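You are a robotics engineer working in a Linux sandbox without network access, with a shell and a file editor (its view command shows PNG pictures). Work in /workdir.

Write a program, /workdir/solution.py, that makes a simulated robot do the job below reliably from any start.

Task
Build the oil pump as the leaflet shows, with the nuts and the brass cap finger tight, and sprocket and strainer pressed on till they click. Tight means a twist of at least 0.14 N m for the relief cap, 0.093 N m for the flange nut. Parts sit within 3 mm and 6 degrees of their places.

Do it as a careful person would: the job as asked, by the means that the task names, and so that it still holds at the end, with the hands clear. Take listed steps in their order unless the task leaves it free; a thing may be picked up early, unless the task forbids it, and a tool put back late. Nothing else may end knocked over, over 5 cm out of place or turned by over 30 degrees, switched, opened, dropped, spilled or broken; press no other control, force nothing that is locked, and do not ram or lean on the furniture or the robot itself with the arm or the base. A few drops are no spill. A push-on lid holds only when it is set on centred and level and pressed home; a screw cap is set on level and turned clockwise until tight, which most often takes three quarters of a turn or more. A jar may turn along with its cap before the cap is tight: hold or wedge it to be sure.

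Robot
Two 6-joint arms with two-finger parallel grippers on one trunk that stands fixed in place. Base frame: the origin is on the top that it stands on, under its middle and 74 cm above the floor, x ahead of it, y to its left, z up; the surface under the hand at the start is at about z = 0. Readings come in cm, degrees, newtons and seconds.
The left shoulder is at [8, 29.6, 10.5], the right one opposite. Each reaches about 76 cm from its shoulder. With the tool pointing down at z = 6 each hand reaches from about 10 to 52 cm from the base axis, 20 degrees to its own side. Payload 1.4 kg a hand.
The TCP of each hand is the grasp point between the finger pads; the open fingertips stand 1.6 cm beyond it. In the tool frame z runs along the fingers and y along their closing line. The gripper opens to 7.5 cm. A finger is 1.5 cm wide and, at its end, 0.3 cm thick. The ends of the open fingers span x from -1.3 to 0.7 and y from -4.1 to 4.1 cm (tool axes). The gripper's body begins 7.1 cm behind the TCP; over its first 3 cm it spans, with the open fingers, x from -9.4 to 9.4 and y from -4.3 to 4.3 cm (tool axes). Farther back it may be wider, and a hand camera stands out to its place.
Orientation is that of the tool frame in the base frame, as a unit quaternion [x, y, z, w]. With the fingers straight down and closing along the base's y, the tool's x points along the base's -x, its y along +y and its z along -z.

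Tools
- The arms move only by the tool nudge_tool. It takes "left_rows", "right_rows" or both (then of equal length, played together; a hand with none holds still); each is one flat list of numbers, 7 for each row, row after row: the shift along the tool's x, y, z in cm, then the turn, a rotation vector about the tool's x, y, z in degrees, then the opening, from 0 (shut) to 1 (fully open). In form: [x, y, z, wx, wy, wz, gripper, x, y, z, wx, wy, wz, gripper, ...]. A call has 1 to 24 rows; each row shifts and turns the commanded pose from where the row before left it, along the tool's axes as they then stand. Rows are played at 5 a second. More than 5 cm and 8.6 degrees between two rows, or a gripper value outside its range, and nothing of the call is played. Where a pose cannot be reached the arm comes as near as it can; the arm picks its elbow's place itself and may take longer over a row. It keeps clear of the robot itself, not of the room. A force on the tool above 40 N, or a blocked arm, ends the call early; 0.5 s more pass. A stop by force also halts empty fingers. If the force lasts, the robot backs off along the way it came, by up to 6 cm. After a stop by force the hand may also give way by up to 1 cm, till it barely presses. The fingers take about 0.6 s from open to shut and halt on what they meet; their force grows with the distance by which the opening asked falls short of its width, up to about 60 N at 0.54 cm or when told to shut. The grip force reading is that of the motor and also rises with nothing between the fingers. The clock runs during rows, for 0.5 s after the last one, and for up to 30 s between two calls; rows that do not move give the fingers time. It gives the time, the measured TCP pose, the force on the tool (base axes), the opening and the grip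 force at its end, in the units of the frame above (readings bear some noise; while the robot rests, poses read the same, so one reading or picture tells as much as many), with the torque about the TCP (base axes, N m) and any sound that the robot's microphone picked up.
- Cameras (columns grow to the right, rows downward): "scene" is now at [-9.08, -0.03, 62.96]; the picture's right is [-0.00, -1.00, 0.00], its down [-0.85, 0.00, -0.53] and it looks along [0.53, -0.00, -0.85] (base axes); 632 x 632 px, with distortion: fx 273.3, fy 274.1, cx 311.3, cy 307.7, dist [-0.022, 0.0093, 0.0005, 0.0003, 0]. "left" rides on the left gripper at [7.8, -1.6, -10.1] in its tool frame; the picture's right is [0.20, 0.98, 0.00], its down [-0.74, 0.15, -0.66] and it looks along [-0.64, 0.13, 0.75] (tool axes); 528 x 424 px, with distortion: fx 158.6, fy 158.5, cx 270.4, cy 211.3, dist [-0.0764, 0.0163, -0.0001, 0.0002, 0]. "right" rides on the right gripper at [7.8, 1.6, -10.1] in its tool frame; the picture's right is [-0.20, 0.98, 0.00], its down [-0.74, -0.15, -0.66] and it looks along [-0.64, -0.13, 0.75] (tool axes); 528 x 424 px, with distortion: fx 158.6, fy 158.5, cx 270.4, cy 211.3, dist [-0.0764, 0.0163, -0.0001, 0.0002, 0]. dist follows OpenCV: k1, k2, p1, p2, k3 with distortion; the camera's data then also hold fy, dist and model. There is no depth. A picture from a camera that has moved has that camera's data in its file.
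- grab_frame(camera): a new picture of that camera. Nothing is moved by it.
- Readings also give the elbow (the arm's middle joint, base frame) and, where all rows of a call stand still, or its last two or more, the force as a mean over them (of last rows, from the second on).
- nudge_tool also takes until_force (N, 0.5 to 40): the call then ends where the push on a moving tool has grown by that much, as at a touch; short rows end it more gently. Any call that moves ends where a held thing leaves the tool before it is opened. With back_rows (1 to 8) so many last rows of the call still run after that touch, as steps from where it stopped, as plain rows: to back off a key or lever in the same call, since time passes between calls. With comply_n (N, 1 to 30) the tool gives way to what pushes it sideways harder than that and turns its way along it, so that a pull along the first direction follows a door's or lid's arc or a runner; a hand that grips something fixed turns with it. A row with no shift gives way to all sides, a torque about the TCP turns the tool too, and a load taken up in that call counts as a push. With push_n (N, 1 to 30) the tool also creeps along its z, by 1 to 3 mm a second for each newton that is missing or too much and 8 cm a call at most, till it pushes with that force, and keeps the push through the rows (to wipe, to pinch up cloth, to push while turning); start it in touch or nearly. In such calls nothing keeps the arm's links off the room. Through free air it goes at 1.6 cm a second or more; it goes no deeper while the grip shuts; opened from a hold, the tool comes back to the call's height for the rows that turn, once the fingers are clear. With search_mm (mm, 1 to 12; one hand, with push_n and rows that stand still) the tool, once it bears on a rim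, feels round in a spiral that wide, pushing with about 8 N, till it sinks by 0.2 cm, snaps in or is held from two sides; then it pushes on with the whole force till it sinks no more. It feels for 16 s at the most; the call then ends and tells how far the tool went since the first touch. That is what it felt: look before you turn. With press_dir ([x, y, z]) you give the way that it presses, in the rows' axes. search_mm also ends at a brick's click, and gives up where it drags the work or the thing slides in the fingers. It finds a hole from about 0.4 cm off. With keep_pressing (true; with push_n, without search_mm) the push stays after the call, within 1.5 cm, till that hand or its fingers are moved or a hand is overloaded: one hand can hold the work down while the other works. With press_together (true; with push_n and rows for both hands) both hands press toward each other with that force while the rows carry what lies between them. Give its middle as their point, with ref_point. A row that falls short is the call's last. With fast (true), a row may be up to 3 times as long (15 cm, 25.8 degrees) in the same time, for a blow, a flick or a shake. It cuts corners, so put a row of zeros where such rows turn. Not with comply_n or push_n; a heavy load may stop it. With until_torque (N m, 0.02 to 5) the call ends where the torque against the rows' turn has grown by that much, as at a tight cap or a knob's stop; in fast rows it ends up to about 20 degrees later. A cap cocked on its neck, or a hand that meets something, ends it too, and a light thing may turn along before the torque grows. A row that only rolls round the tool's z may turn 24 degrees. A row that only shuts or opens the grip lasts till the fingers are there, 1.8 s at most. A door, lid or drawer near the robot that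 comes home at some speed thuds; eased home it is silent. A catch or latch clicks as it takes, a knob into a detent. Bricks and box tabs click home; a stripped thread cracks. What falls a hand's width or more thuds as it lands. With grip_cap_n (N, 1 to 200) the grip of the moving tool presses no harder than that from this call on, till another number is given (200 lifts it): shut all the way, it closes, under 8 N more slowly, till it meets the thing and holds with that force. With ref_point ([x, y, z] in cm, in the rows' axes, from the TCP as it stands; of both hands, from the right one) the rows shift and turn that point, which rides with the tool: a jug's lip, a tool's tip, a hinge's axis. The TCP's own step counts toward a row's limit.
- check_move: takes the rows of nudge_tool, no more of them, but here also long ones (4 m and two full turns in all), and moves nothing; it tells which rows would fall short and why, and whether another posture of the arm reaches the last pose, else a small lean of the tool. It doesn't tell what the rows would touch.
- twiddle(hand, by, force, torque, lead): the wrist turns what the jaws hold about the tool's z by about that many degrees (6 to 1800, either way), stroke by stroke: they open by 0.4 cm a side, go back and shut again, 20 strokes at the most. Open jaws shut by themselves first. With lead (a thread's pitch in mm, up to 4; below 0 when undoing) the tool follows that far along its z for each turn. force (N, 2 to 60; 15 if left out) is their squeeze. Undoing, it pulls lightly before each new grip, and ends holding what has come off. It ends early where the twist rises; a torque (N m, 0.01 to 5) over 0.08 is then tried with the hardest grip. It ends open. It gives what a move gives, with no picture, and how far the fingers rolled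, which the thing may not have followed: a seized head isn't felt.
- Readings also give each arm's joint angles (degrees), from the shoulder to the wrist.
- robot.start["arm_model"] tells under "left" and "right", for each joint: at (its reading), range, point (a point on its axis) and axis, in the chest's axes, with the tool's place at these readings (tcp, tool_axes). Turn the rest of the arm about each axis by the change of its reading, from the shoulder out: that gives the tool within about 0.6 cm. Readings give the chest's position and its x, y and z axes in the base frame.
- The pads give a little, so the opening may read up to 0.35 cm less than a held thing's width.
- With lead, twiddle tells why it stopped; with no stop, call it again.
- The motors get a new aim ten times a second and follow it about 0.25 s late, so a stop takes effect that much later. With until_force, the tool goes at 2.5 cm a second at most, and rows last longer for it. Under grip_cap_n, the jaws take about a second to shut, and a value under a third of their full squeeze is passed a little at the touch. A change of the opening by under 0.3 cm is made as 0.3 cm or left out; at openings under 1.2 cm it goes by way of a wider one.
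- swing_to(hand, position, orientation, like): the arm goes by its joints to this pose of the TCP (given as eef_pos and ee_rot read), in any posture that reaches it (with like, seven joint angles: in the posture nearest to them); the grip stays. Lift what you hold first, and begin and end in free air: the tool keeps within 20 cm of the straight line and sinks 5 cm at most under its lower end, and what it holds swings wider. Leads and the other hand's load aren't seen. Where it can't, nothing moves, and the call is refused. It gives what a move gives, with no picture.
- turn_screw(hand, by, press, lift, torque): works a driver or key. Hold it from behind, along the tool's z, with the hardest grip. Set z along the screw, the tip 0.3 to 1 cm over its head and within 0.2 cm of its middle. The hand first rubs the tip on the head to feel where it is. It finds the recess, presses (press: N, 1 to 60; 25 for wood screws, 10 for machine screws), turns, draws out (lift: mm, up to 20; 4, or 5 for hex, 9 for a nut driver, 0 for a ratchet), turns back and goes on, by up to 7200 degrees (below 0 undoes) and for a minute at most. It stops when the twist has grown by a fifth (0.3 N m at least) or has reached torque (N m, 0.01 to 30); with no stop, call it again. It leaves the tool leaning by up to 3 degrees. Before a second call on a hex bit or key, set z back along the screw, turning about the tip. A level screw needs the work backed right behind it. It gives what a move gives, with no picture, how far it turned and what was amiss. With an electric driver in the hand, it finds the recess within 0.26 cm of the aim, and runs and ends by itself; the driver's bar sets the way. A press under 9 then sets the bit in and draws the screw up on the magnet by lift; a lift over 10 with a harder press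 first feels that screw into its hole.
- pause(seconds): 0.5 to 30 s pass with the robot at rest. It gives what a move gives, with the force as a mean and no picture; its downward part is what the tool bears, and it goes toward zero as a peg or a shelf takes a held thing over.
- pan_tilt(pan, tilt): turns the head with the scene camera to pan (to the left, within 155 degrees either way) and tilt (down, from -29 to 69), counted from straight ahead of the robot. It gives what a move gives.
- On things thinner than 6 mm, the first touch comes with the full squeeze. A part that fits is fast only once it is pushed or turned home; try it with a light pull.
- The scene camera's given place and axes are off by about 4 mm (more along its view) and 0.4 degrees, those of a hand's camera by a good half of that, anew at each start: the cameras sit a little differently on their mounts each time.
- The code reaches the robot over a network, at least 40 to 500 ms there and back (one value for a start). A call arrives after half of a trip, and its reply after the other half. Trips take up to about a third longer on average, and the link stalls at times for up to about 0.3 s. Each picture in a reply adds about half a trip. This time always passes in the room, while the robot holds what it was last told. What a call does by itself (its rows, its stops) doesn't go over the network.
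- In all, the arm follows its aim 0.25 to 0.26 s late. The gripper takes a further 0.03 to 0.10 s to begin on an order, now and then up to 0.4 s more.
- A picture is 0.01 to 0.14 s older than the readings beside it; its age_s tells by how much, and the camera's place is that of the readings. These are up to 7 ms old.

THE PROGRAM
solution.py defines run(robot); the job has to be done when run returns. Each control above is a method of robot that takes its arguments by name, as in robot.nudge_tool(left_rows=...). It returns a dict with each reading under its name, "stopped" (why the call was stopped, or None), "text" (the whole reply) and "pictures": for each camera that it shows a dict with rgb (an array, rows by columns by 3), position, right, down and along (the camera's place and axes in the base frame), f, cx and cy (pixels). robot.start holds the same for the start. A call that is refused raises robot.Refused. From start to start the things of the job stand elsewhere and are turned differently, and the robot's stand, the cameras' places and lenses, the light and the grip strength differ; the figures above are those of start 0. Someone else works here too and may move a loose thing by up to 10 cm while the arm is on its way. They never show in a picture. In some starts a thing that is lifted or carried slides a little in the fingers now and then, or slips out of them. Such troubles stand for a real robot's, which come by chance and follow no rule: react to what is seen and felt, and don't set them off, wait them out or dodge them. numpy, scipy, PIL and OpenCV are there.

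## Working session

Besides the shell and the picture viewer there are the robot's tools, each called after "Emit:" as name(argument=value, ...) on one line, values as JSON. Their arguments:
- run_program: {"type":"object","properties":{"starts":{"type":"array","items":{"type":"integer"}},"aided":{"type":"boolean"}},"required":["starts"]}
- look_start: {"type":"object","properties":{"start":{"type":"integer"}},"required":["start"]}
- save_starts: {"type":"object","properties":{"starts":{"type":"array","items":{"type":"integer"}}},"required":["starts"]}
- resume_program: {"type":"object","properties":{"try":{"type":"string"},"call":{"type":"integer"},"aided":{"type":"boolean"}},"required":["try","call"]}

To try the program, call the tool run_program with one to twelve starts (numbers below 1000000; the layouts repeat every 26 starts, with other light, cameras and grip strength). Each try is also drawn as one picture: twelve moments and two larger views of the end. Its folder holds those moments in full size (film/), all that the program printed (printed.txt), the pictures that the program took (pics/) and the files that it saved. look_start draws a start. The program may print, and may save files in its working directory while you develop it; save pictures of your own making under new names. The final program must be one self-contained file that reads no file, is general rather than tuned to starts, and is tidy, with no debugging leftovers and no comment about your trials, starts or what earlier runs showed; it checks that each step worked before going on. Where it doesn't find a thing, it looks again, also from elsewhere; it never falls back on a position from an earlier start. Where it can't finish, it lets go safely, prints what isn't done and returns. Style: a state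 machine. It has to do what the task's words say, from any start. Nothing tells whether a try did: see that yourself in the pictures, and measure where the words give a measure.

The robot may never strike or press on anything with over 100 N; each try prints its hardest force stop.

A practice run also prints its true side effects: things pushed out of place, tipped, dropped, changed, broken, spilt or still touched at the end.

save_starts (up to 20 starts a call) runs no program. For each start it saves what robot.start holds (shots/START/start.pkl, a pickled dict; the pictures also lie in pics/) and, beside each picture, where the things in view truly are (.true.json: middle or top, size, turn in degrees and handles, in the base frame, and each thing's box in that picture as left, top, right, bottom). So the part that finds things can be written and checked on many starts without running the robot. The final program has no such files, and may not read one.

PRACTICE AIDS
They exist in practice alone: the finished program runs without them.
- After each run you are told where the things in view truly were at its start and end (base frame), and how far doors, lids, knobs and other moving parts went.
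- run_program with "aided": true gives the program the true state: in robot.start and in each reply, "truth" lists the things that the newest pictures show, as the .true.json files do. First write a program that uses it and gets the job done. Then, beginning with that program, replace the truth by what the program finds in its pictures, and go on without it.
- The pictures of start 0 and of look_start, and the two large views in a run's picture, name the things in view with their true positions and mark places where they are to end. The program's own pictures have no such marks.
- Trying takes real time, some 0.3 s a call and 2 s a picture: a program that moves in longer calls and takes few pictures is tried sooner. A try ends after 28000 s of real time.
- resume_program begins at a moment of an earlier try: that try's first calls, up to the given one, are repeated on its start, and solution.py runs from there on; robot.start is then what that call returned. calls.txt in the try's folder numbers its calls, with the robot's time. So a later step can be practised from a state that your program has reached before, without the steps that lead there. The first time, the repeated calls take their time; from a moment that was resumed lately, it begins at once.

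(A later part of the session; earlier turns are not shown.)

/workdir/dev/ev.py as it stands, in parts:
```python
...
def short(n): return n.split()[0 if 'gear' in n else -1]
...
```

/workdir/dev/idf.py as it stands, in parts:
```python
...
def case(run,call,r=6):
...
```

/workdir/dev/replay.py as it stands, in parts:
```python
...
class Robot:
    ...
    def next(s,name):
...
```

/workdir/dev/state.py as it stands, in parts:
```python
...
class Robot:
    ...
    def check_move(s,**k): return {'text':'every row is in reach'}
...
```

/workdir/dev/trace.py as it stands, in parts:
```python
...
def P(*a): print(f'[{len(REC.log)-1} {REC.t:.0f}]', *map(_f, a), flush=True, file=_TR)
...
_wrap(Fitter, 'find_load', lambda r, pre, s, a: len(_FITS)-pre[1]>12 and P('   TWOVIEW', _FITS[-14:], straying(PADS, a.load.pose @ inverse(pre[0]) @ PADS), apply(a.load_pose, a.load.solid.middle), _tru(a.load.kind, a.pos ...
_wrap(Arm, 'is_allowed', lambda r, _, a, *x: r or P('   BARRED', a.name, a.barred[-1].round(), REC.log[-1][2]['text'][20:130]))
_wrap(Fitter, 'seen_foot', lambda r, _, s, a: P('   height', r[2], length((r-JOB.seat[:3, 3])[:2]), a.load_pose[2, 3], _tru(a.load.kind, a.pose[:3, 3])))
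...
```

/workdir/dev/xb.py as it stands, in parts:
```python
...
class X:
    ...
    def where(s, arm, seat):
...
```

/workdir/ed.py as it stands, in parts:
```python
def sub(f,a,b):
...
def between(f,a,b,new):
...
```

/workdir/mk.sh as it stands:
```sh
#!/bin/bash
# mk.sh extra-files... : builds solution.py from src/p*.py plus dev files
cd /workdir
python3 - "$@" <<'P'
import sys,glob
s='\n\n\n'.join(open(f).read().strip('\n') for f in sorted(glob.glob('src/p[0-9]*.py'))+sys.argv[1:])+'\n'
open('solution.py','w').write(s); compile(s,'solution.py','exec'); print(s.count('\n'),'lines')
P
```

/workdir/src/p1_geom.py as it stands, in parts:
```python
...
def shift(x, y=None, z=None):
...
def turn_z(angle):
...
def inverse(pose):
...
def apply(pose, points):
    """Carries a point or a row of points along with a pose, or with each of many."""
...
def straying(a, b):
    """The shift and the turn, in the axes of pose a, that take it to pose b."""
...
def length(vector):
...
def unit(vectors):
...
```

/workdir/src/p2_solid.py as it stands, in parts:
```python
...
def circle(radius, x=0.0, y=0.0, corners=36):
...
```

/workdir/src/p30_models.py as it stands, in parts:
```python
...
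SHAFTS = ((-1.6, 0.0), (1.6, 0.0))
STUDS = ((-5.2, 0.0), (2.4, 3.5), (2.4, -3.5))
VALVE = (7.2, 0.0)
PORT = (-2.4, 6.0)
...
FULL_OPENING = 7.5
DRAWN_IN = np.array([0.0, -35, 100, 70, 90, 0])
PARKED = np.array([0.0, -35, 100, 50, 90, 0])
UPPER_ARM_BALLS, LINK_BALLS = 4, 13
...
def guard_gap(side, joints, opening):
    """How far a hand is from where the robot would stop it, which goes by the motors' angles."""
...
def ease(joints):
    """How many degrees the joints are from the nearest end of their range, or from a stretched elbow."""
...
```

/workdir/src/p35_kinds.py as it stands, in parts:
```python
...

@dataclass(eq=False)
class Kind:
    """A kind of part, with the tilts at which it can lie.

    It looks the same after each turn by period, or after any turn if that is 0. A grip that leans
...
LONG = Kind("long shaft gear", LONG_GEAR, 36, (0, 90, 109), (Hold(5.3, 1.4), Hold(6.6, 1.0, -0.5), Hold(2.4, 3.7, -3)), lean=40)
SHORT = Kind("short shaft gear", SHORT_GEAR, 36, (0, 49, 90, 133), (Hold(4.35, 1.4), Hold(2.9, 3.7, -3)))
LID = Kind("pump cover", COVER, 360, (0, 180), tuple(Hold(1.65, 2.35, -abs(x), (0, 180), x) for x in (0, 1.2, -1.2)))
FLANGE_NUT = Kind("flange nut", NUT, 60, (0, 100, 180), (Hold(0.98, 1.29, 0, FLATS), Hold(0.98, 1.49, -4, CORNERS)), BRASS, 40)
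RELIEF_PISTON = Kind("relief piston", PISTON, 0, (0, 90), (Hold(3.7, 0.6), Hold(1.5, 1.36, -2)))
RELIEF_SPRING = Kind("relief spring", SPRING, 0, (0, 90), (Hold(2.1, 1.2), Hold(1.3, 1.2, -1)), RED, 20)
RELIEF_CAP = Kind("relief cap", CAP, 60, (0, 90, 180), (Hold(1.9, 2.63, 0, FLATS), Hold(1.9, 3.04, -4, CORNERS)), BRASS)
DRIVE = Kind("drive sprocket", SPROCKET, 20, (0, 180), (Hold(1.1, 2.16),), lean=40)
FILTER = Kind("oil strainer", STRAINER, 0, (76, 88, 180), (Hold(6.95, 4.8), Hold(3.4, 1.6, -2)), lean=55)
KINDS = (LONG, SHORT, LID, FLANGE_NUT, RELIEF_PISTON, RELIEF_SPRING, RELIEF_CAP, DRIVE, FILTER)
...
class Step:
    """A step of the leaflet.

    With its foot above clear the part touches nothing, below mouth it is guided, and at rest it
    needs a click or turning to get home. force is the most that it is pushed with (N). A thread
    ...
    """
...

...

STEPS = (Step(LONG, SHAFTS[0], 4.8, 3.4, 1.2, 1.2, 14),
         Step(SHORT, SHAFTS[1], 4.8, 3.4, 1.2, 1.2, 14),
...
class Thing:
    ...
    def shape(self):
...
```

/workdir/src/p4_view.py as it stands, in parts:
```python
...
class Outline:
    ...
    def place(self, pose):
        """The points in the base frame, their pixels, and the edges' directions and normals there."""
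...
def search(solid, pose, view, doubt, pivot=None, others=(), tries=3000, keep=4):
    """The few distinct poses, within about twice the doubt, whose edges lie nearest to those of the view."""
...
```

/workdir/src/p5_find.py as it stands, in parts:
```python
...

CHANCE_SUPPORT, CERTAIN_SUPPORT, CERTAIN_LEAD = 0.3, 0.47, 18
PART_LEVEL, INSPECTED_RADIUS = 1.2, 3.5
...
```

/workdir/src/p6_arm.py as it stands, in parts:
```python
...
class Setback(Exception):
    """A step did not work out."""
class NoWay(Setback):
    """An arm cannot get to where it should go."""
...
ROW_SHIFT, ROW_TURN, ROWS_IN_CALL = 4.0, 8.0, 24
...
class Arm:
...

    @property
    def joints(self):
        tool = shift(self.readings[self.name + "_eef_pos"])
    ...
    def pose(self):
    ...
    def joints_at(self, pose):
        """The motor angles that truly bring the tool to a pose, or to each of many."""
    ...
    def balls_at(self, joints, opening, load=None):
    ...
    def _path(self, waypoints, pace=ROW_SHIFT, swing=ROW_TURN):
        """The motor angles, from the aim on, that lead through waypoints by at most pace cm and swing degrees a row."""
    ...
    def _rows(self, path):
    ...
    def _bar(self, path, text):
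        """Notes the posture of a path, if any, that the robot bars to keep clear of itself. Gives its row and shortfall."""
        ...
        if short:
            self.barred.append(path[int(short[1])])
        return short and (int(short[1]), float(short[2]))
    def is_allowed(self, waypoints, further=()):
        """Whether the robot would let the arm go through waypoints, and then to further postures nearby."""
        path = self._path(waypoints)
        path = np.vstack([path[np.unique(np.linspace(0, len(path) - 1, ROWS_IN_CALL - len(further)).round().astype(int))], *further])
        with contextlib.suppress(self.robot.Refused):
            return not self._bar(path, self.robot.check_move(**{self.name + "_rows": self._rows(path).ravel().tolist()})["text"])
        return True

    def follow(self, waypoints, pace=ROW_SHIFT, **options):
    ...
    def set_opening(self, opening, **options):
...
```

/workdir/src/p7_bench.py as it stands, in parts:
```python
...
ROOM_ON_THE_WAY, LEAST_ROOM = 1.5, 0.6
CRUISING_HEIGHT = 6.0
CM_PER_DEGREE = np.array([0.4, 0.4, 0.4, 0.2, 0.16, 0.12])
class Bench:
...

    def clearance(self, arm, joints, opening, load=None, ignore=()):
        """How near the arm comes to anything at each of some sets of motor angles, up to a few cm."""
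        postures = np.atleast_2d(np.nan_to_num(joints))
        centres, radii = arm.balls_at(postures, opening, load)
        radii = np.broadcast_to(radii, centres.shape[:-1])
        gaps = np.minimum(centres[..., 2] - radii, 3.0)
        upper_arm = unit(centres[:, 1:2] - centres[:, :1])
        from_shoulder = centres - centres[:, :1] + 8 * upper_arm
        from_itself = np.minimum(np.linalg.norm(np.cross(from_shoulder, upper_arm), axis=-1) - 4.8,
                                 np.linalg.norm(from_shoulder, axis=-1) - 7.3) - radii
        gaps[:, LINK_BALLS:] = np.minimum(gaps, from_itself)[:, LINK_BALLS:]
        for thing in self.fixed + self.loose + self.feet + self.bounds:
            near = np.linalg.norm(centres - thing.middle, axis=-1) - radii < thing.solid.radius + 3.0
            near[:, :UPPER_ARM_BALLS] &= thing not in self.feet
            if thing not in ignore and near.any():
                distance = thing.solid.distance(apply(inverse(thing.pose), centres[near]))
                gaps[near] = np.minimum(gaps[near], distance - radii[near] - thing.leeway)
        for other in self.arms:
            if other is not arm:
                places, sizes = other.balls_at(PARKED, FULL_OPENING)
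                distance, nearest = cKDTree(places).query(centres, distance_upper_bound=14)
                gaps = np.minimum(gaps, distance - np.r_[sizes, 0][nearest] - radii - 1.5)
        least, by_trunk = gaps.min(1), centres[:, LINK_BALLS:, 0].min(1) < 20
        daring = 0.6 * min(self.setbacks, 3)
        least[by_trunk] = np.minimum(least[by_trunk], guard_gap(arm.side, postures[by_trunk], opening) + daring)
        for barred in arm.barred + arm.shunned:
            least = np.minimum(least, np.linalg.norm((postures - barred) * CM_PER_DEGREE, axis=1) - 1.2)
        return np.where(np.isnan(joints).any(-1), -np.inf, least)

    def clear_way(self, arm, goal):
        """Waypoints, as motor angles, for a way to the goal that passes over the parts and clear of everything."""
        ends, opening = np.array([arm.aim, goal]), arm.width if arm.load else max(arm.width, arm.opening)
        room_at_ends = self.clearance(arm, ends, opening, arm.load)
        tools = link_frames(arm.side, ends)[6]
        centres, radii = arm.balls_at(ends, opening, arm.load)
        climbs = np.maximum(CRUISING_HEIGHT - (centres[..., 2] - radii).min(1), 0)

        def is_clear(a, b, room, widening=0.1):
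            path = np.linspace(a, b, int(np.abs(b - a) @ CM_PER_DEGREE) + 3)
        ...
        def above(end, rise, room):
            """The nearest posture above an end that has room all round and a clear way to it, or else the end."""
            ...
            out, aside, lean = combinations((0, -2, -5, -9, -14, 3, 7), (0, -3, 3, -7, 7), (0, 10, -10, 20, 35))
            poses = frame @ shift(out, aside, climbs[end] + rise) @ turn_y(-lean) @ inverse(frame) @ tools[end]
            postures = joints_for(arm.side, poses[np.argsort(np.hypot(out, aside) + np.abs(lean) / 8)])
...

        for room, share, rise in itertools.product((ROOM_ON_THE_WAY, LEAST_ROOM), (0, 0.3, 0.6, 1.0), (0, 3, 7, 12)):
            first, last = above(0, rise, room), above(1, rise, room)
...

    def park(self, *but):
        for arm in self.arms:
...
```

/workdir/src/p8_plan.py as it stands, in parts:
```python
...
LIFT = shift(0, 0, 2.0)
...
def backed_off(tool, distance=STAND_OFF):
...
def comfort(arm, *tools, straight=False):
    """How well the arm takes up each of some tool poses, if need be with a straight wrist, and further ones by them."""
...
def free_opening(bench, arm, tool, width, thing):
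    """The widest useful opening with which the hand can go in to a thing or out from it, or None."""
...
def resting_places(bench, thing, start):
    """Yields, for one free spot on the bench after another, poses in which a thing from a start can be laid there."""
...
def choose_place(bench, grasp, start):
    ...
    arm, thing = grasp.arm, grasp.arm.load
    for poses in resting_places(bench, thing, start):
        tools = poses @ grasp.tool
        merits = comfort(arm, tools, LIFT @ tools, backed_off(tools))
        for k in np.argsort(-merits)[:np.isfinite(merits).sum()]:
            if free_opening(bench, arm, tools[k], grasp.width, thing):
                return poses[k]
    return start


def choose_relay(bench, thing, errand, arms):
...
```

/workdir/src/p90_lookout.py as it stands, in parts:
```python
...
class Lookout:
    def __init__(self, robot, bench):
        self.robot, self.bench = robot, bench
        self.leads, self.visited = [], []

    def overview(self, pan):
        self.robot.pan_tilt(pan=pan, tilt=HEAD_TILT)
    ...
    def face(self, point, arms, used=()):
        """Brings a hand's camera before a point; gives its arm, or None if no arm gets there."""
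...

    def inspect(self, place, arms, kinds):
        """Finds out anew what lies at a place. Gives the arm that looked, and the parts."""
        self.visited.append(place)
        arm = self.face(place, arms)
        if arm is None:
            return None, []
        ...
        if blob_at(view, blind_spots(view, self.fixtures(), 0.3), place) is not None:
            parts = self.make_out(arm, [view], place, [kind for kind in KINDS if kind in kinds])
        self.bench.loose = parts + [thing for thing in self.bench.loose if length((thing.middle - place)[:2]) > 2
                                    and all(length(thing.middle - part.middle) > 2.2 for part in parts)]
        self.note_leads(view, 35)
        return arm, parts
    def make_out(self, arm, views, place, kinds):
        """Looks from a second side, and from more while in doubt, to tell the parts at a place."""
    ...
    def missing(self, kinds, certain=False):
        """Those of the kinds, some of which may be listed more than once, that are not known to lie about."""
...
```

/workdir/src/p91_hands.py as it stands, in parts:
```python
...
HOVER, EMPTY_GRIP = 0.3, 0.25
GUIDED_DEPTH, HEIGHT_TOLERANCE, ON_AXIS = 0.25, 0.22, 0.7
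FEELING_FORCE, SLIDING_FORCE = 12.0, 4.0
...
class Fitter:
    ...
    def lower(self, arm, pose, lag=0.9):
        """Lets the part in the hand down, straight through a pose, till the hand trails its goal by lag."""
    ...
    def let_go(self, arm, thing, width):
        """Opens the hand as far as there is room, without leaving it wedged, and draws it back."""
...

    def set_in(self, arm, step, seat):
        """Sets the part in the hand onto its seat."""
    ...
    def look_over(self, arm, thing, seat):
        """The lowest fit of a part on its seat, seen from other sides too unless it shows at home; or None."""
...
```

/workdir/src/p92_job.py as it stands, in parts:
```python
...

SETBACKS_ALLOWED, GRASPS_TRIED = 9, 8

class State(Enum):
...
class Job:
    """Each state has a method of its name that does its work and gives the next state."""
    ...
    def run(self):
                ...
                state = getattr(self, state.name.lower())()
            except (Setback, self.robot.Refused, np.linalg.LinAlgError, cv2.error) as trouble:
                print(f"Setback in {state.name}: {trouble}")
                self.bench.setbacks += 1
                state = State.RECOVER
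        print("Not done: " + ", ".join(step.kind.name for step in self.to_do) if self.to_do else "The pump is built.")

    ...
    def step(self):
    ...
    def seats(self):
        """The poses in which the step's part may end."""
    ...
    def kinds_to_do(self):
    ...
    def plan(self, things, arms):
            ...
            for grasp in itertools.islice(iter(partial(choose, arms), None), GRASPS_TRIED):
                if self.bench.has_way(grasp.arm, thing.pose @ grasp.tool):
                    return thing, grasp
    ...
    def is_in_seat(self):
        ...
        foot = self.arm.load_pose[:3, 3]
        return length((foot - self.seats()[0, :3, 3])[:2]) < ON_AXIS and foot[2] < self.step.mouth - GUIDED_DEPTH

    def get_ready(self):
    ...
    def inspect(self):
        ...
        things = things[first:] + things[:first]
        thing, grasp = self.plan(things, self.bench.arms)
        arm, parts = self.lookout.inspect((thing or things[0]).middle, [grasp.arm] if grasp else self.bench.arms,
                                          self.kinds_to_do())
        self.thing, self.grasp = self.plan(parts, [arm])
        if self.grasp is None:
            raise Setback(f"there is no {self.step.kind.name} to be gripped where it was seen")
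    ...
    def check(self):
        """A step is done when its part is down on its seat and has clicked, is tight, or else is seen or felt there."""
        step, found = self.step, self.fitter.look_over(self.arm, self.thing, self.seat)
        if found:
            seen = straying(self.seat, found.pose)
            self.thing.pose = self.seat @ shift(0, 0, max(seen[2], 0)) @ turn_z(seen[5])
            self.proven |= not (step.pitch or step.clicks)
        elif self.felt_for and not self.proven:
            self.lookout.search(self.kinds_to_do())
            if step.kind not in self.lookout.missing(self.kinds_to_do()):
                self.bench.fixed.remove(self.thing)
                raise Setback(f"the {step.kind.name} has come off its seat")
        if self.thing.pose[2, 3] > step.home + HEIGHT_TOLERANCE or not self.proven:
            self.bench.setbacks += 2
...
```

```bash
cd /workdir && cat > dev/peek.py <<'E'
def _peek(j):
    a = j.bench.arms[1]
    for real in (7.5, 2.0):
        a.set_opening(real)
        for q in ([-71,-11,142,59,81,41], [-75,-4,139,61,77,36], [-76,2,139,63,73,33]):
            for o in (7.5, 4.0, 2.0):
                a.opening = o; q = np.array(q, float)
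                P(real, o, q, a.is_allowed([np.r_[q[0], DRAWN_IN[1:]], q]), guard_gap(a.side, q, o))
    return State.DONE
Job.get_ready = _peek
E
./mk.sh dev/trace.py dev/peek.py; python3 - <<'E'
import re,glob,collections,numpy as np
D=collections.defaultdict(list)
for f in glob.glob('runs/02[467]_start*/trace.txt'):
    last=None;kind=None
    for l in open(f):
        m=re.search(r'== (\w+) (.*)',l)
        if m:
            if m[1] in('LET_GO','PRESS') and last and prev=='SET_IN': D[m[2]].append(last)
            prev=m[1];last=None
        m=re.search(r'height ([\d.]+) ([\d.]+) ([\d.]+)',l)
        if m: last=(float(m[1]),float(m[2]))
for k,v in D.items(): v=np.array(v); print(k,len(v),np.sort(v[:,0])[[0,len(v)//2,-3,-2,-1]],np.sort(v[:,1])[[len(v)//2,-3,-2,-1]])
E
```

```text
2563 lines
long shaft gear 11 [1.05 1.13 1.18 1.19 1.28] [0.11 0.14 0.15 0.16]
short shaft gear 11 [1.04 1.13 1.14 1.15 1.19] [0.08 0.11 0.12 0.2 ]
pump cover 10 [4.73 4.77 4.8  4.85 4.88] [0.05 0.05 0.06 0.15]
flange nut 28 [6.19 6.31 6.42 6.44 6.64] [0.07 0.13 0.19 0.41]
relief piston 7 [2.41 2.53 2.62 2.63 2.63] [0.11 0.11 0.15 0.42]
relief spring 6 [4.45 4.52 4.52 4.53 4.62] [0.13 0.13 0.13 0.15]
relief cap 7 [5.09 5.21 5.31 5.37 5.42] [0.15 0.17 0.17 0.23]
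drive sprocket 7 [7.18 7.22 7.24 7.27 7.28] [0.06 0.11 0.12 0.18]
oil strainer 7 [3.4  3.43 3.46 3.48 3.5 ] [0.1  0.1  0.18 0.21]
```

Emit:
run_program(starts=[97], aided=true)

```text
start 97: the program ran to its end; ended at 6 s after 20 calls; force stops 0; side effects: none; picture: runs/029_start97/film.png
truly, at the start (base frame, cm): long shaft gear middle [36.2, 71.1, 3.7], turned 72.0 degrees; short shaft gear middle [34.5, 65.3, 2.4], turned -180.0 degrees; pump cover middle [22.7, 41.5, 1.1], turned -71.0 degrees; relief piston middle [47.7, 14.6, 2.1], turned 126.0 degrees; relief spring middle [37.5, 17.4, 1.3], turned 105.0 degrees; flange nut middle [41.0, 22.6, 0.6], turned 147.0 degrees; flange nut middle [33.7, 18.8, 0.6], turned -124.0 degrees; flange nut middle [21.2, 20.7, 0.6], turned -33.0 degrees; relief cap middle [36.8, 3.2, 1.5], turned -163.0 degrees; drive sprocket middle [59.2, 73.4, 0.7], turned 172.0 degrees; oil strainer middle [25.7, 56.2, 1.6], turned -120.0 degrees; leaflet middle [63.3, 30.4, 13.3], turned -84.0 degrees; engine oil bottle middle [73.0, -20.0, 10.2], turned -89.0 degrees
truly, at the end (base frame, cm): long shaft gear middle [36.2, 71.1, 3.7], turned 72.0 degrees; short shaft gear middle [34.5, 65.3, 2.4], turned -180.0 degrees; pump cover middle [22.7, 41.5, 1.1], turned -71.0 degrees; relief piston middle [47.7, 14.6, 2.1], turned 126.0 degrees; relief spring middle [37.5, 17.4, 1.3], turned 105.0 degrees; flange nut middle [41.0, 22.6, 0.6], turned 147.0 degrees; flange nut middle [33.7, 18.8, 0.6], turned -124.0 degrees; flange nut middle [21.2, 20.7, 0.6], turned -33.0 degrees; relief cap middle [36.8, 3.2, 1.5], turned -163.0 degrees; drive sprocket middle [59.2, 73.4, 0.7], turned 172.0 degrees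; oil strainer middle [25.7, 56.2, 1.6], turned -120.0 degrees; leaflet middle [63.3, 30.4, 13.3], turned -84.0 degrees; engine oil bottle middle [73.0, -20.0, 10.2], turned -89.0 degrees
Not done: long shaft gear, short shaft gear, pump cover, flange nut, flange nut, flange nut, relief piston, relief spring, relief cap, drive sprocket, oil strainer
```

```bash
cd /workdir && grep -v BARRED runs/029_start97/trace.txt | cut -c1-120
```

```text
[2 1] 7.5 7.5 [-71.0, -11.0, 142.0, 59.0, 81.0, 41.0] False -0.47
[3 1] 7.5 4.0 [-71.0, -11.0, 142.0, 59.0, 81.0, 41.0] False 1.18
[4 1] 7.5 2.0 [-71.0, -11.0, 142.0, 59.0, 81.0, 41.0] False 2.14
[5 1] 7.5 7.5 [-75.0, -4.0, 139.0, 61.0, 77.0, 36.0] True -0.28
[6 1] 7.5 4.0 [-75.0, -4.0, 139.0, 61.0, 77.0, 36.0] True 1.37
[7 1] 7.5 2.0 [-75.0, -4.0, 139.0, 61.0, 77.0, 36.0] True 2.31
[8 1] 7.5 7.5 [-76.0, 2.0, 139.0, 63.0, 73.0, 33.0] False -0.81
[9 1] 7.5 4.0 [-76.0, 2.0, 139.0, 63.0, 73.0, 33.0] False 0.8
[10 1] 7.5 2.0 [-76.0, 2.0, 139.0, 63.0, 73.0, 33.0] False 1.74
[12 4] 2.0 7.5 [-71.0, -11.0, 142.0, 59.0, 81.0, 41.0] True -0.47
[13 4] 2.0 4.0 [-71.0, -11.0, 142.0, 59.0, 81.0, 41.0] True 1.18
[14 4] 2.0 2.0 [-71.0, -11.0, 142.0, 59.0, 81.0, 41.0] True 2.14
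[15 4] 2.0 7.5 [-75.0, -4.0, 139.0, 61.0, 77.0, 36.0] True -0.28
[16 4] 2.0 4.0 [-75.0, -4.0, 139.0, 61.0, 77.0, 36.0] True 1.37
[17 4] 2.0 2.0 [-75.0, -4.0, 139.0, 61.0, 77.0, 36.0] True 2.31
[18 4] 2.0 7.5 [-76.0, 2.0, 139.0, 63.0, 73.0, 33.0] True -0.81
[19 4] 2.0 4.0 [-76.0, 2.0, 139.0, 63.0, 73.0, 33.0] True 0.8
[20 4] 2.0 2.0 [-76.0, 2.0, 139.0, 63.0, 73.0, 33.0] True 1.74
[20 4] END 7.7 0.97
```

```bash
cd /workdir && cp -r src bak/src_1610 && python3 - <<'E'
from ed import *
# --- arm: the oracle goes by the real opening
f='src/p6_arm.py'
sub(f,'''            self.barred.append(path[int(short[1])])''','''            self.barred.append((path[int(short[1])], self.width))''')
sub(f,'''        path = self._path(waypoints)
        path = np.vstack([path[np.unique(np.linspace(0, len(path) - 1, ROWS_IN_CALL - len(further)).round().astype(int))], *further])
        with contextlib.suppress(self.robot.Refused):
            return not self._bar(path, self.robot.check_move(**{self.name + "_rows": self._rows(path).ravel().tolist()})["text"])
        return True
''','''        if self.load is None and abs(self.width - self.opening) > 0.4:
            self.set_opening(self.opening)
        path = self._path(waypoints)
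        some = np.unique(np.linspace(0, len(path) - 1, ROWS_IN_CALL - len(further)).round().astype(int))
        path = np.vstack([path[some], *further])
        with contextlib.suppress(self.robot.Refused):
            reply = self.robot.check_move(**{self.name + "_rows": self._rows(path).ravel().tolist()})
            return not self._bar(path, reply["text"])
        return True
''')
f='src/p7_bench.py'
between(f,'''    def clearance(self''','''    def clear_way''','''    def clearance(self, arm, joints, opening, load=None, ignore=()):
        """How near the arm comes to anything at each of some sets of motor angles, up to a few cm.

        After setbacks the arm may come nearer to the robot, which keeps clear of itself in any case.
        """
        postures, daring = np.atleast_2d(np.nan_to_num(joints)), 0.3 * min(self.setbacks, 3)
        centres, radii = arm.balls_at(postures, opening, load)
        radii = np.broadcast_to(radii, centres.shape[:-1])
        gaps = np.minimum(centres[..., 2] - radii, 3.0)
        upper_arm = unit(centres[:, 1:2] - centres[:, :1])
        from_shoulder = centres - centres[:, :1] + 8 * upper_arm
        from_itself = np.minimum(np.linalg.norm(np.cross(from_shoulder, upper_arm), axis=-1) - 4.8,
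                                 np.linalg.norm(from_shoulder, axis=-1) - 7.3) - radii + daring
        gaps[:, LINK_BALLS:] = np.minimum(gaps, from_itself)[:, LINK_BALLS:]
        for thing in self.fixed + self.loose + self.feet + self.bounds:
            near = np.linalg.norm(centres - thing.middle, axis=-1) - radii < thing.solid.radius + 3.0
            near[:, :UPPER_ARM_BALLS] &= thing not in self.feet
            if thing not in ignore and near.any():
                distance = thing.solid.distance(apply(inverse(thing.pose), centres[near])) - radii[near]
                gaps[near] = np.minimum(gaps[near], distance - thing.leeway + daring * (thing in self.feet))
        for other in self.arms:
            if other is not arm:
                places, sizes = other.balls_at(PARKED, FULL_OPENING)
                distance, nearest = cKDTree(places).query(centres, distance_upper_bound=14)
                gaps = np.minimum(gaps, distance - np.r_[sizes, 0][nearest] - radii - 1.5)
        least, by_trunk = gaps.min(1), centres[:, LINK_BALLS:, 0].min(1) < 20
        least[by_trunk] = np.minimum(least[by_trunk], guard_gap(arm.side, postures[by_trunk], opening) + 2 * daring)
        for barred in [posture for posture, width in arm.barred if opening > width - 0.3] + arm.shunned:
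            least = np.minimum(least, np.linalg.norm((postures - barred) * CM_PER_DEGREE, axis=1) - 1.2)
        return np.where(np.isnan(joints).any(-1), -np.inf, least)

''')
between(f,'''        for room, share, rise in itertools''','''    def park(self''','''        def plain_ways():
            for room, share, rise in itertools.product((ROOM_ON_THE_WAY, LEAST_ROOM), (0, 0.3, 0.6, 1.0), (0, 3, 7, 12)):
                first, last = above(0, rise, room), above(1, rise, room)
                inner = [joints + share * np.r_[0, (DRAWN_IN - joints)[1:5], 0] for joints in (first, last)]
                for way in ([first, np.mean(inner, 0), last], [first, *inner, last]) if share else ([first, last],):
                    if all(is_clear(a, b, room) for a, b in zip(way, way[1:])):
                        yield way

        def winding_ways():
            """Ways from one to another of some random postures that keep the hand high."""
            random, first, last = np.random.default_rng(0), above(0, 3, LEAST_ROOM), above(1, 3, LEAST_ROOM)
            hubs = np.linspace(first, last, 600)
            hubs[:, 1:] += random.uniform(0, 1, (len(hubs), 1)) * (DRAWN_IN - hubs)[:, 1:]
            hubs = random.permutation(random.normal(hubs, 15))
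            hubs = hubs[(ease(hubs) > 0) & (heights(hubs) > CRUISING_HEIGHT)]
            hubs = hubs[self.clearance(arm, hubs, opening, arm.load) > ROOM_ON_THE_WAY][:60]
            ways = [[first]]
            for way in ways:
                if is_clear(way[-1], last, LEAST_ROOM):
                    yield [*way, last]
                linked = np.array([is_clear(way[-1], hub, LEAST_ROOM) for hub in hubs], bool)
                ways += [[*way, hub] for hub in hubs[linked]]
                hubs = hubs[~linked]

        for way in itertools.chain(plain_ways(), winding_ways()):
            return [b for a, b in zip([ends[0], *way], way) if min(length(b - a), length(b - goal)) > 0.1] + [goal]
        raise NoWay(f"the {arm.name} arm has no free way")

    def route(self, arm, goal, further=()):
        """A clear way to the goal that the robot allows too, along with further postures there."""
        for _ in range(5):
            way = self.clear_way(arm, goal)
            if any(not other.is_parked for other in self.arms if other is not arm) or arm.is_allowed(way, further):
                return way
            if min(length((arm.barred[-1][0] - joints) * CM_PER_DEGREE) for joints in (goal, *further)) < 0.5:
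                break
        raise NoWay(f"the robot bars the {arm.name} arm's way")

    def has_way(self, arm, tool):
        """Whether the arm can get to a tool pose, with a little room to correct it."""
        corrected = shift(*circle(0.3, corners=4).T, -0.2) @ tool
        try:
            return bool(self.route(arm, arm.joints_at(backed_off(tool)), arm.joints_at(corrected)))
        except NoWay:
            return False

''')
sub(f,'''        centres, radii = arm.balls_at(ends, opening, arm.load)
        climbs = np.maximum(CRUISING_HEIGHT - (centres[..., 2] - radii).min(1), 0)

''','''
        def heights(postures):
            centres, radii = arm.balls_at(postures, opening, arm.load)
            return (centres[..., 2] - radii).min(1)

''')
sub(f,'''            poses = frame @ shift(out, aside, climbs[end] + rise) @''','''            rise += max(CRUISING_HEIGHT - heights(ends)[end], 0)
            poses = frame @ shift(out, aside, rise) @''')
f='src/p8_plan.py'
sub(f,'''    for poses in resting_places(bench, thing, start):
        tools = poses @ grasp.tool
        merits = comfort(arm, tools, LIFT @ tools, backed_off(tools))
        for k in np.argsort(-merits)[:np.isfinite(merits).sum()]:
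            if free_opening(bench, arm, tools[k], grasp.width, thing):
                return poses[k]
    return start
''','''    for poses in resting_places(bench, thing, start):
        tools = poses @ grasp.tool
        merits = comfort(arm, tools, LIFT @ tools, backed_off(tools))
        best = next((k for k in np.argsort(-merits)[:np.isfinite(merits).sum()]
                     if free_opening(bench, arm, tools[k], grasp.width, thing)), None)
        if best is not None and bench.has_way(arm, LIFT @ tools[best]):
            return poses[best]
    return start
''')
f='src/p35_kinds.py'
between(f,'''    With its foot above clear''','''    @property
    def stations''','''    With its foot above clear the part touches nothing, below mouth it is guided, below deep it may
    be let go of, and at rest it needs a click or turning to get home. force is the most that it is
    pushed with (N). A thread has a pitch (cm) and is turned till its twist has grown by torque (N m).
    """
    kind: Kind
    place: tuple
    clear: float
    mouth: float
    deep: float
    rest: float
    home: float
    force: float = 8.0
    clicks: bool = False
    pitch: float = 0.0
    torque: float = 0.0

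''')
between(f,'''STEPS = (''','''

@dataclass(eq=False)
class Thing''','''STEPS = (Step(LONG, SHAFTS[0], 4.8, 3.4, 1.8, 1.2, 1.2, 14),
         Step(SHORT, SHAFTS[1], 4.8, 3.4, 1.8, 1.2, 1.2, 14),
         Step(LID, (0, 0), 8.6, 7.0, 5.4, 4.8, 4.8, 14),
         *(Step(FLANGE_NUT, stud, 6.95, 6.95, 6.7, 6.35, 5.6, pitch=0.125, torque=0.2) for stud in STUDS),
         Step(RELIEF_PISTON, VALVE, 5.57, 5.57, 3.2, 2.6, 2.6, 26),
         Step(RELIEF_SPRING, VALVE, 6.8, 6.8, 5.45, 4.6, 4.6, 5),
         Step(RELIEF_CAP, VALVE, 7.3, 5.7, 5.72, 5.5, 4.83, pitch=0.15, torque=0.3),
         Step(DRIVE, SHAFTS[0], 8.6, 8.6, 7.8, 7.2, 7.1, 34, clicks=True),
         Step(FILTER, PORT, 4.8, 4.8, 4.05, 3.45, 3.3, 34, clicks=True))
''')
sub('src/p91_hands.py','0.25, 0.22, 0.7','0.25, 0.22, 0.58')
f='src/p90_lookout.py'
sub(f,'''        self.leads, self.visited = [], []

    def overview''','''        self.leads, self.visited, self.puzzles = [], [], []

    def overview''')
sub(f,'''    def inspect(self, place, arms, kinds):
        """Finds out anew what lies at a place. Gives the arm that looked, and the parts."""
        self.visited.append(place)
        arm = self.face(place, arms)
''','''    def keenest(self, place, arms):
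        """Those of the arms whose cameras have least often left it in doubt what lies at a place."""
        doubts = Counter(arm for spot, arm in self.puzzles if length((spot - place)[:2]) < INSPECTED_RADIUS)
        return [arm for arm in arms if doubts[arm] == min(doubts[other] for other in arms)]

    def inspect(self, place, arms, kinds):
        """Finds out anew what lies at a place. Gives the arm that looked, and the parts."""
        self.visited.append(place)
        arm = self.face(place, self.keenest(place, arms)) or self.face(place, arms)
''')
sub(f,'''            parts = self.make_out(arm, [view], place, [kind for kind in KINDS if kind in kinds])
''','''            parts = self.make_out(arm, [view], place, [kind for kind in KINDS if kind in kinds])
            if not any(part.certain for part in parts):
                self.puzzles.append((place, arm))
''')
f='src/p92_job.py'
sub(f,'SETBACKS_ALLOWED, GRASPS_TRIED = 9, 8','SETBACKS_ALLOWED, GRASPS_TRIED = 12, 8')
sub(f,'''            except (Setback, self.robot.Refused, np.linalg.LinAlgError, cv2.error) as trouble:
                print(f"Setback in {state.name}: {trouble}")
                self.bench.setbacks += 1
                state = State.RECOVER
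''','''            except Exception as trouble:
                print(f"Setback in {state.name}: {trouble}")
                self.bench.setbacks += 1
                state = State.RECOVER
        for arm in self.bench.arms:
            if arm.load:
                self.fitter.let_down(arm)
''')
sub(f,'''                if self.bench.has_way(grasp.arm, thing.pose @ grasp.tool):''','''                grasp.arm.opening = grasp.opening
                if self.bench.has_way(grasp.arm, thing.pose @ grasp.tool):''')
sub(f,'''        return length((foot - self.seats()[0, :3, 3])[:2]) < ON_AXIS and foot[2] < self.step.mouth - GUIDED_DEPTH
''','''        on_axis = length((foot - self.seats()[0, :3, 3])[:2]) < ON_AXIS
        return on_axis and foot[2] < (self.step.mouth + self.step.deep) / 2
''')
sub(f,'''        thing, grasp = self.plan(things, self.bench.arms)
        arm, parts = self.lookout.inspect((thing or things[0]).middle, [grasp.arm] if grasp else self.bench.arms,
                                          self.kinds_to_do())
        self.thing, self.grasp = self.plan(parts, [arm])
''','''        arms = self.lookout.keenest(things[0].middle, self.bench.arms) if self.bench.setbacks % 2 else self.bench.arms
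        thing, grasp = self.plan(things, arms)
        arm, parts = self.lookout.inspect((thing or things[0]).middle, [grasp.arm] if grasp else self.bench.arms,
                                          self.kinds_to_do())
        self.thing, self.grasp = self.plan(parts, [arm] if arm else [])
''')
between(f,'''        step, found = self.step, self.fitter.look_over''','''        if self.thing.pose[2, 3] > step.home''','''        step, found = self.step, self.fitter.look_over(self.arm, self.thing, self.seat)
        if self.felt_for and not self.proven and not (found and found.support > PLAIN_SUPPORT):
            self.lookout.search(self.kinds_to_do())
            if step.kind not in self.lookout.missing(self.kinds_to_do()):
                self.bench.fixed.remove(self.thing)
                raise Setback(f"the {step.kind.name} has come off its seat")
        if found:
            seen = straying(self.seat, found.pose)
            self.thing.pose = self.seat @ shift(0, 0, max(seen[2], 0)) @ turn_z(seen[5])
            self.proven |= not (step.pitch or step.clicks)
''')
sub('src/p5_find.py','CHANCE_SUPPORT, CERTAIN_SUPPORT, CERTAIN_LEAD = 0.3, 0.47, 18','CHANCE_SUPPORT, CERTAIN_SUPPORT, PLAIN_SUPPORT, CERTAIN_LEAD = 0.3, 0.47, 0.55, 18')
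sub('src/p91_hands.py','''    def set_in(self, arm, step, seat):''','''    def let_down(self, arm):
        """The last resort: lets the part in the hand down right where it is, and opens the hand."""
        with contextlib.suppress(Setback):
            self.lower(arm, arm.load_pose)
        with contextlib.suppress(Setback):
            self.let_go(arm, arm.load, arm.width)

    def set_in(self, arm, step, seat):''')
sub('dev/trace.py','a.barred[-1].round()','a.barred[-1][0].round(), a.width')
E
./mk.sh dev/trace.py; python3 - <<'E'
import sys; sys.path.insert(0,'dev')
from state import *
Arm.set_opening=lambda a,o,**k: a.readings.update({a.name+'_grip_width':o})
job=state('027_start81',623); b=job.bench; a=b.arms[0]
t=near(job,(2,-16)); b.loose.remove(t)
t.pose=inverse(a.pose)@LIFT@t.pose; a.load=t; a.opening=0
t0=time.time(); print(np.round(b.clear_way(a,np.array([81,26,99,65,109,-59.]))),time.time()-t0)
job=state('027_start103',154); b=job.bench; a=b.arms[0]; print(a.aim,b.arms[1].aim)
t0=time.time(); print(np.round(b.clear_way(a,PARKED)),time.time()-t0)
for run,c in (('027_start91',933),('027_start97',304)):
  job=state(run,c); b=job.bench
  for sb in range(4):
    b.setbacks=sb; t0=time.time(); t,g=job.plan(b.loose,[a for a in b.arms]); print(run,sb,g and (g.arm.name,g.width,g.opening,round(g.merit,1),g.arm.joints_at(t.pose@g.tool).round(),g.target[:3,3].round()),round(time.time()-t0))
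E
```

```text
2598 lines
[[135. -10. 124.  83. 105. -39.]
 [143. -15.  57.  66.  68. -14.]
 [ 76. -48. 102.  76.  91.  32.]
 [ 81.  22.  88.  80. 109. -59.]
 [ 81.  26.  99.  65. 109. -59.]] 5.9988038539886475
[134.47128463  -3.98939884 115.79765367  73.54162452  94.72380999 -46.57087407] [  0. -35. 100.  50.  90.   0.]
[[134.  -5. 109.  80.  95. -47.]
 [132. -35. 136.  57.  81.  39.]
 [ 83. -39.  77.  78.  89. -14.]
 [  0. -31.  90.  56.  90.   0.]
 [  0. -35. 100.  50.  90.   0.]] 3.13971209526062
027_start91 0 ('right', 0.0, 0.0, np.float64(-4.9), array([ 73.,  40.,  97., -15.,  86.,  85.]), array([20., 22.,  0.])) 1
027_start91 1 ('right', np.float64(1.49), np.float64(2.09), np.float64(-3.9), array([ 73.,  57.,  50.,  36.,  61., -37.]), array([29., -1.,  0.])) 0
027_start91 2 ('right', np.float64(1.49), np.float64(3.29), np.float64(-3.2), array([ 73.,  57.,  50.,  36.,  61., -36.]), array([29., -1.,  0.])) 0
027_start91 3 ('right', np.float64(1.49), np.float64(3.29), np.float64(0.3), array([ 73.,  57.,  50.,  36.,  61., -36.]), array([29., -1.,  0.])) 0
027_start97 0 ('left', np.float64(2.35), np.float64(3.45), np.float64(-4.1), array([-70., -12., 142.,  60.,  81.,  41.]), array([28., -1.,  0.])) 0
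027_start97 1 ('left', np.float64(2.35), np.float64(4.15), np.float64(-4.1), array([-70., -12., 142.,  60.,  81.,  41.]), array([28., -1.,  0.])) 0
027_start97 2 ('left', np.float64(2.35), np.float64(3.45), np.float64(-1.5), array([-68., -14., 144.,  60.,  80.,  44.]), array([28., -1.,  0.])) 0
027_start97 3 ('left', np.float64(2.35), np.float64(4.15), np.float64(-2.0), array([-65., -19., 144.,  59.,  85.,  47.]), array([28., -1.,  0.])) 0
```

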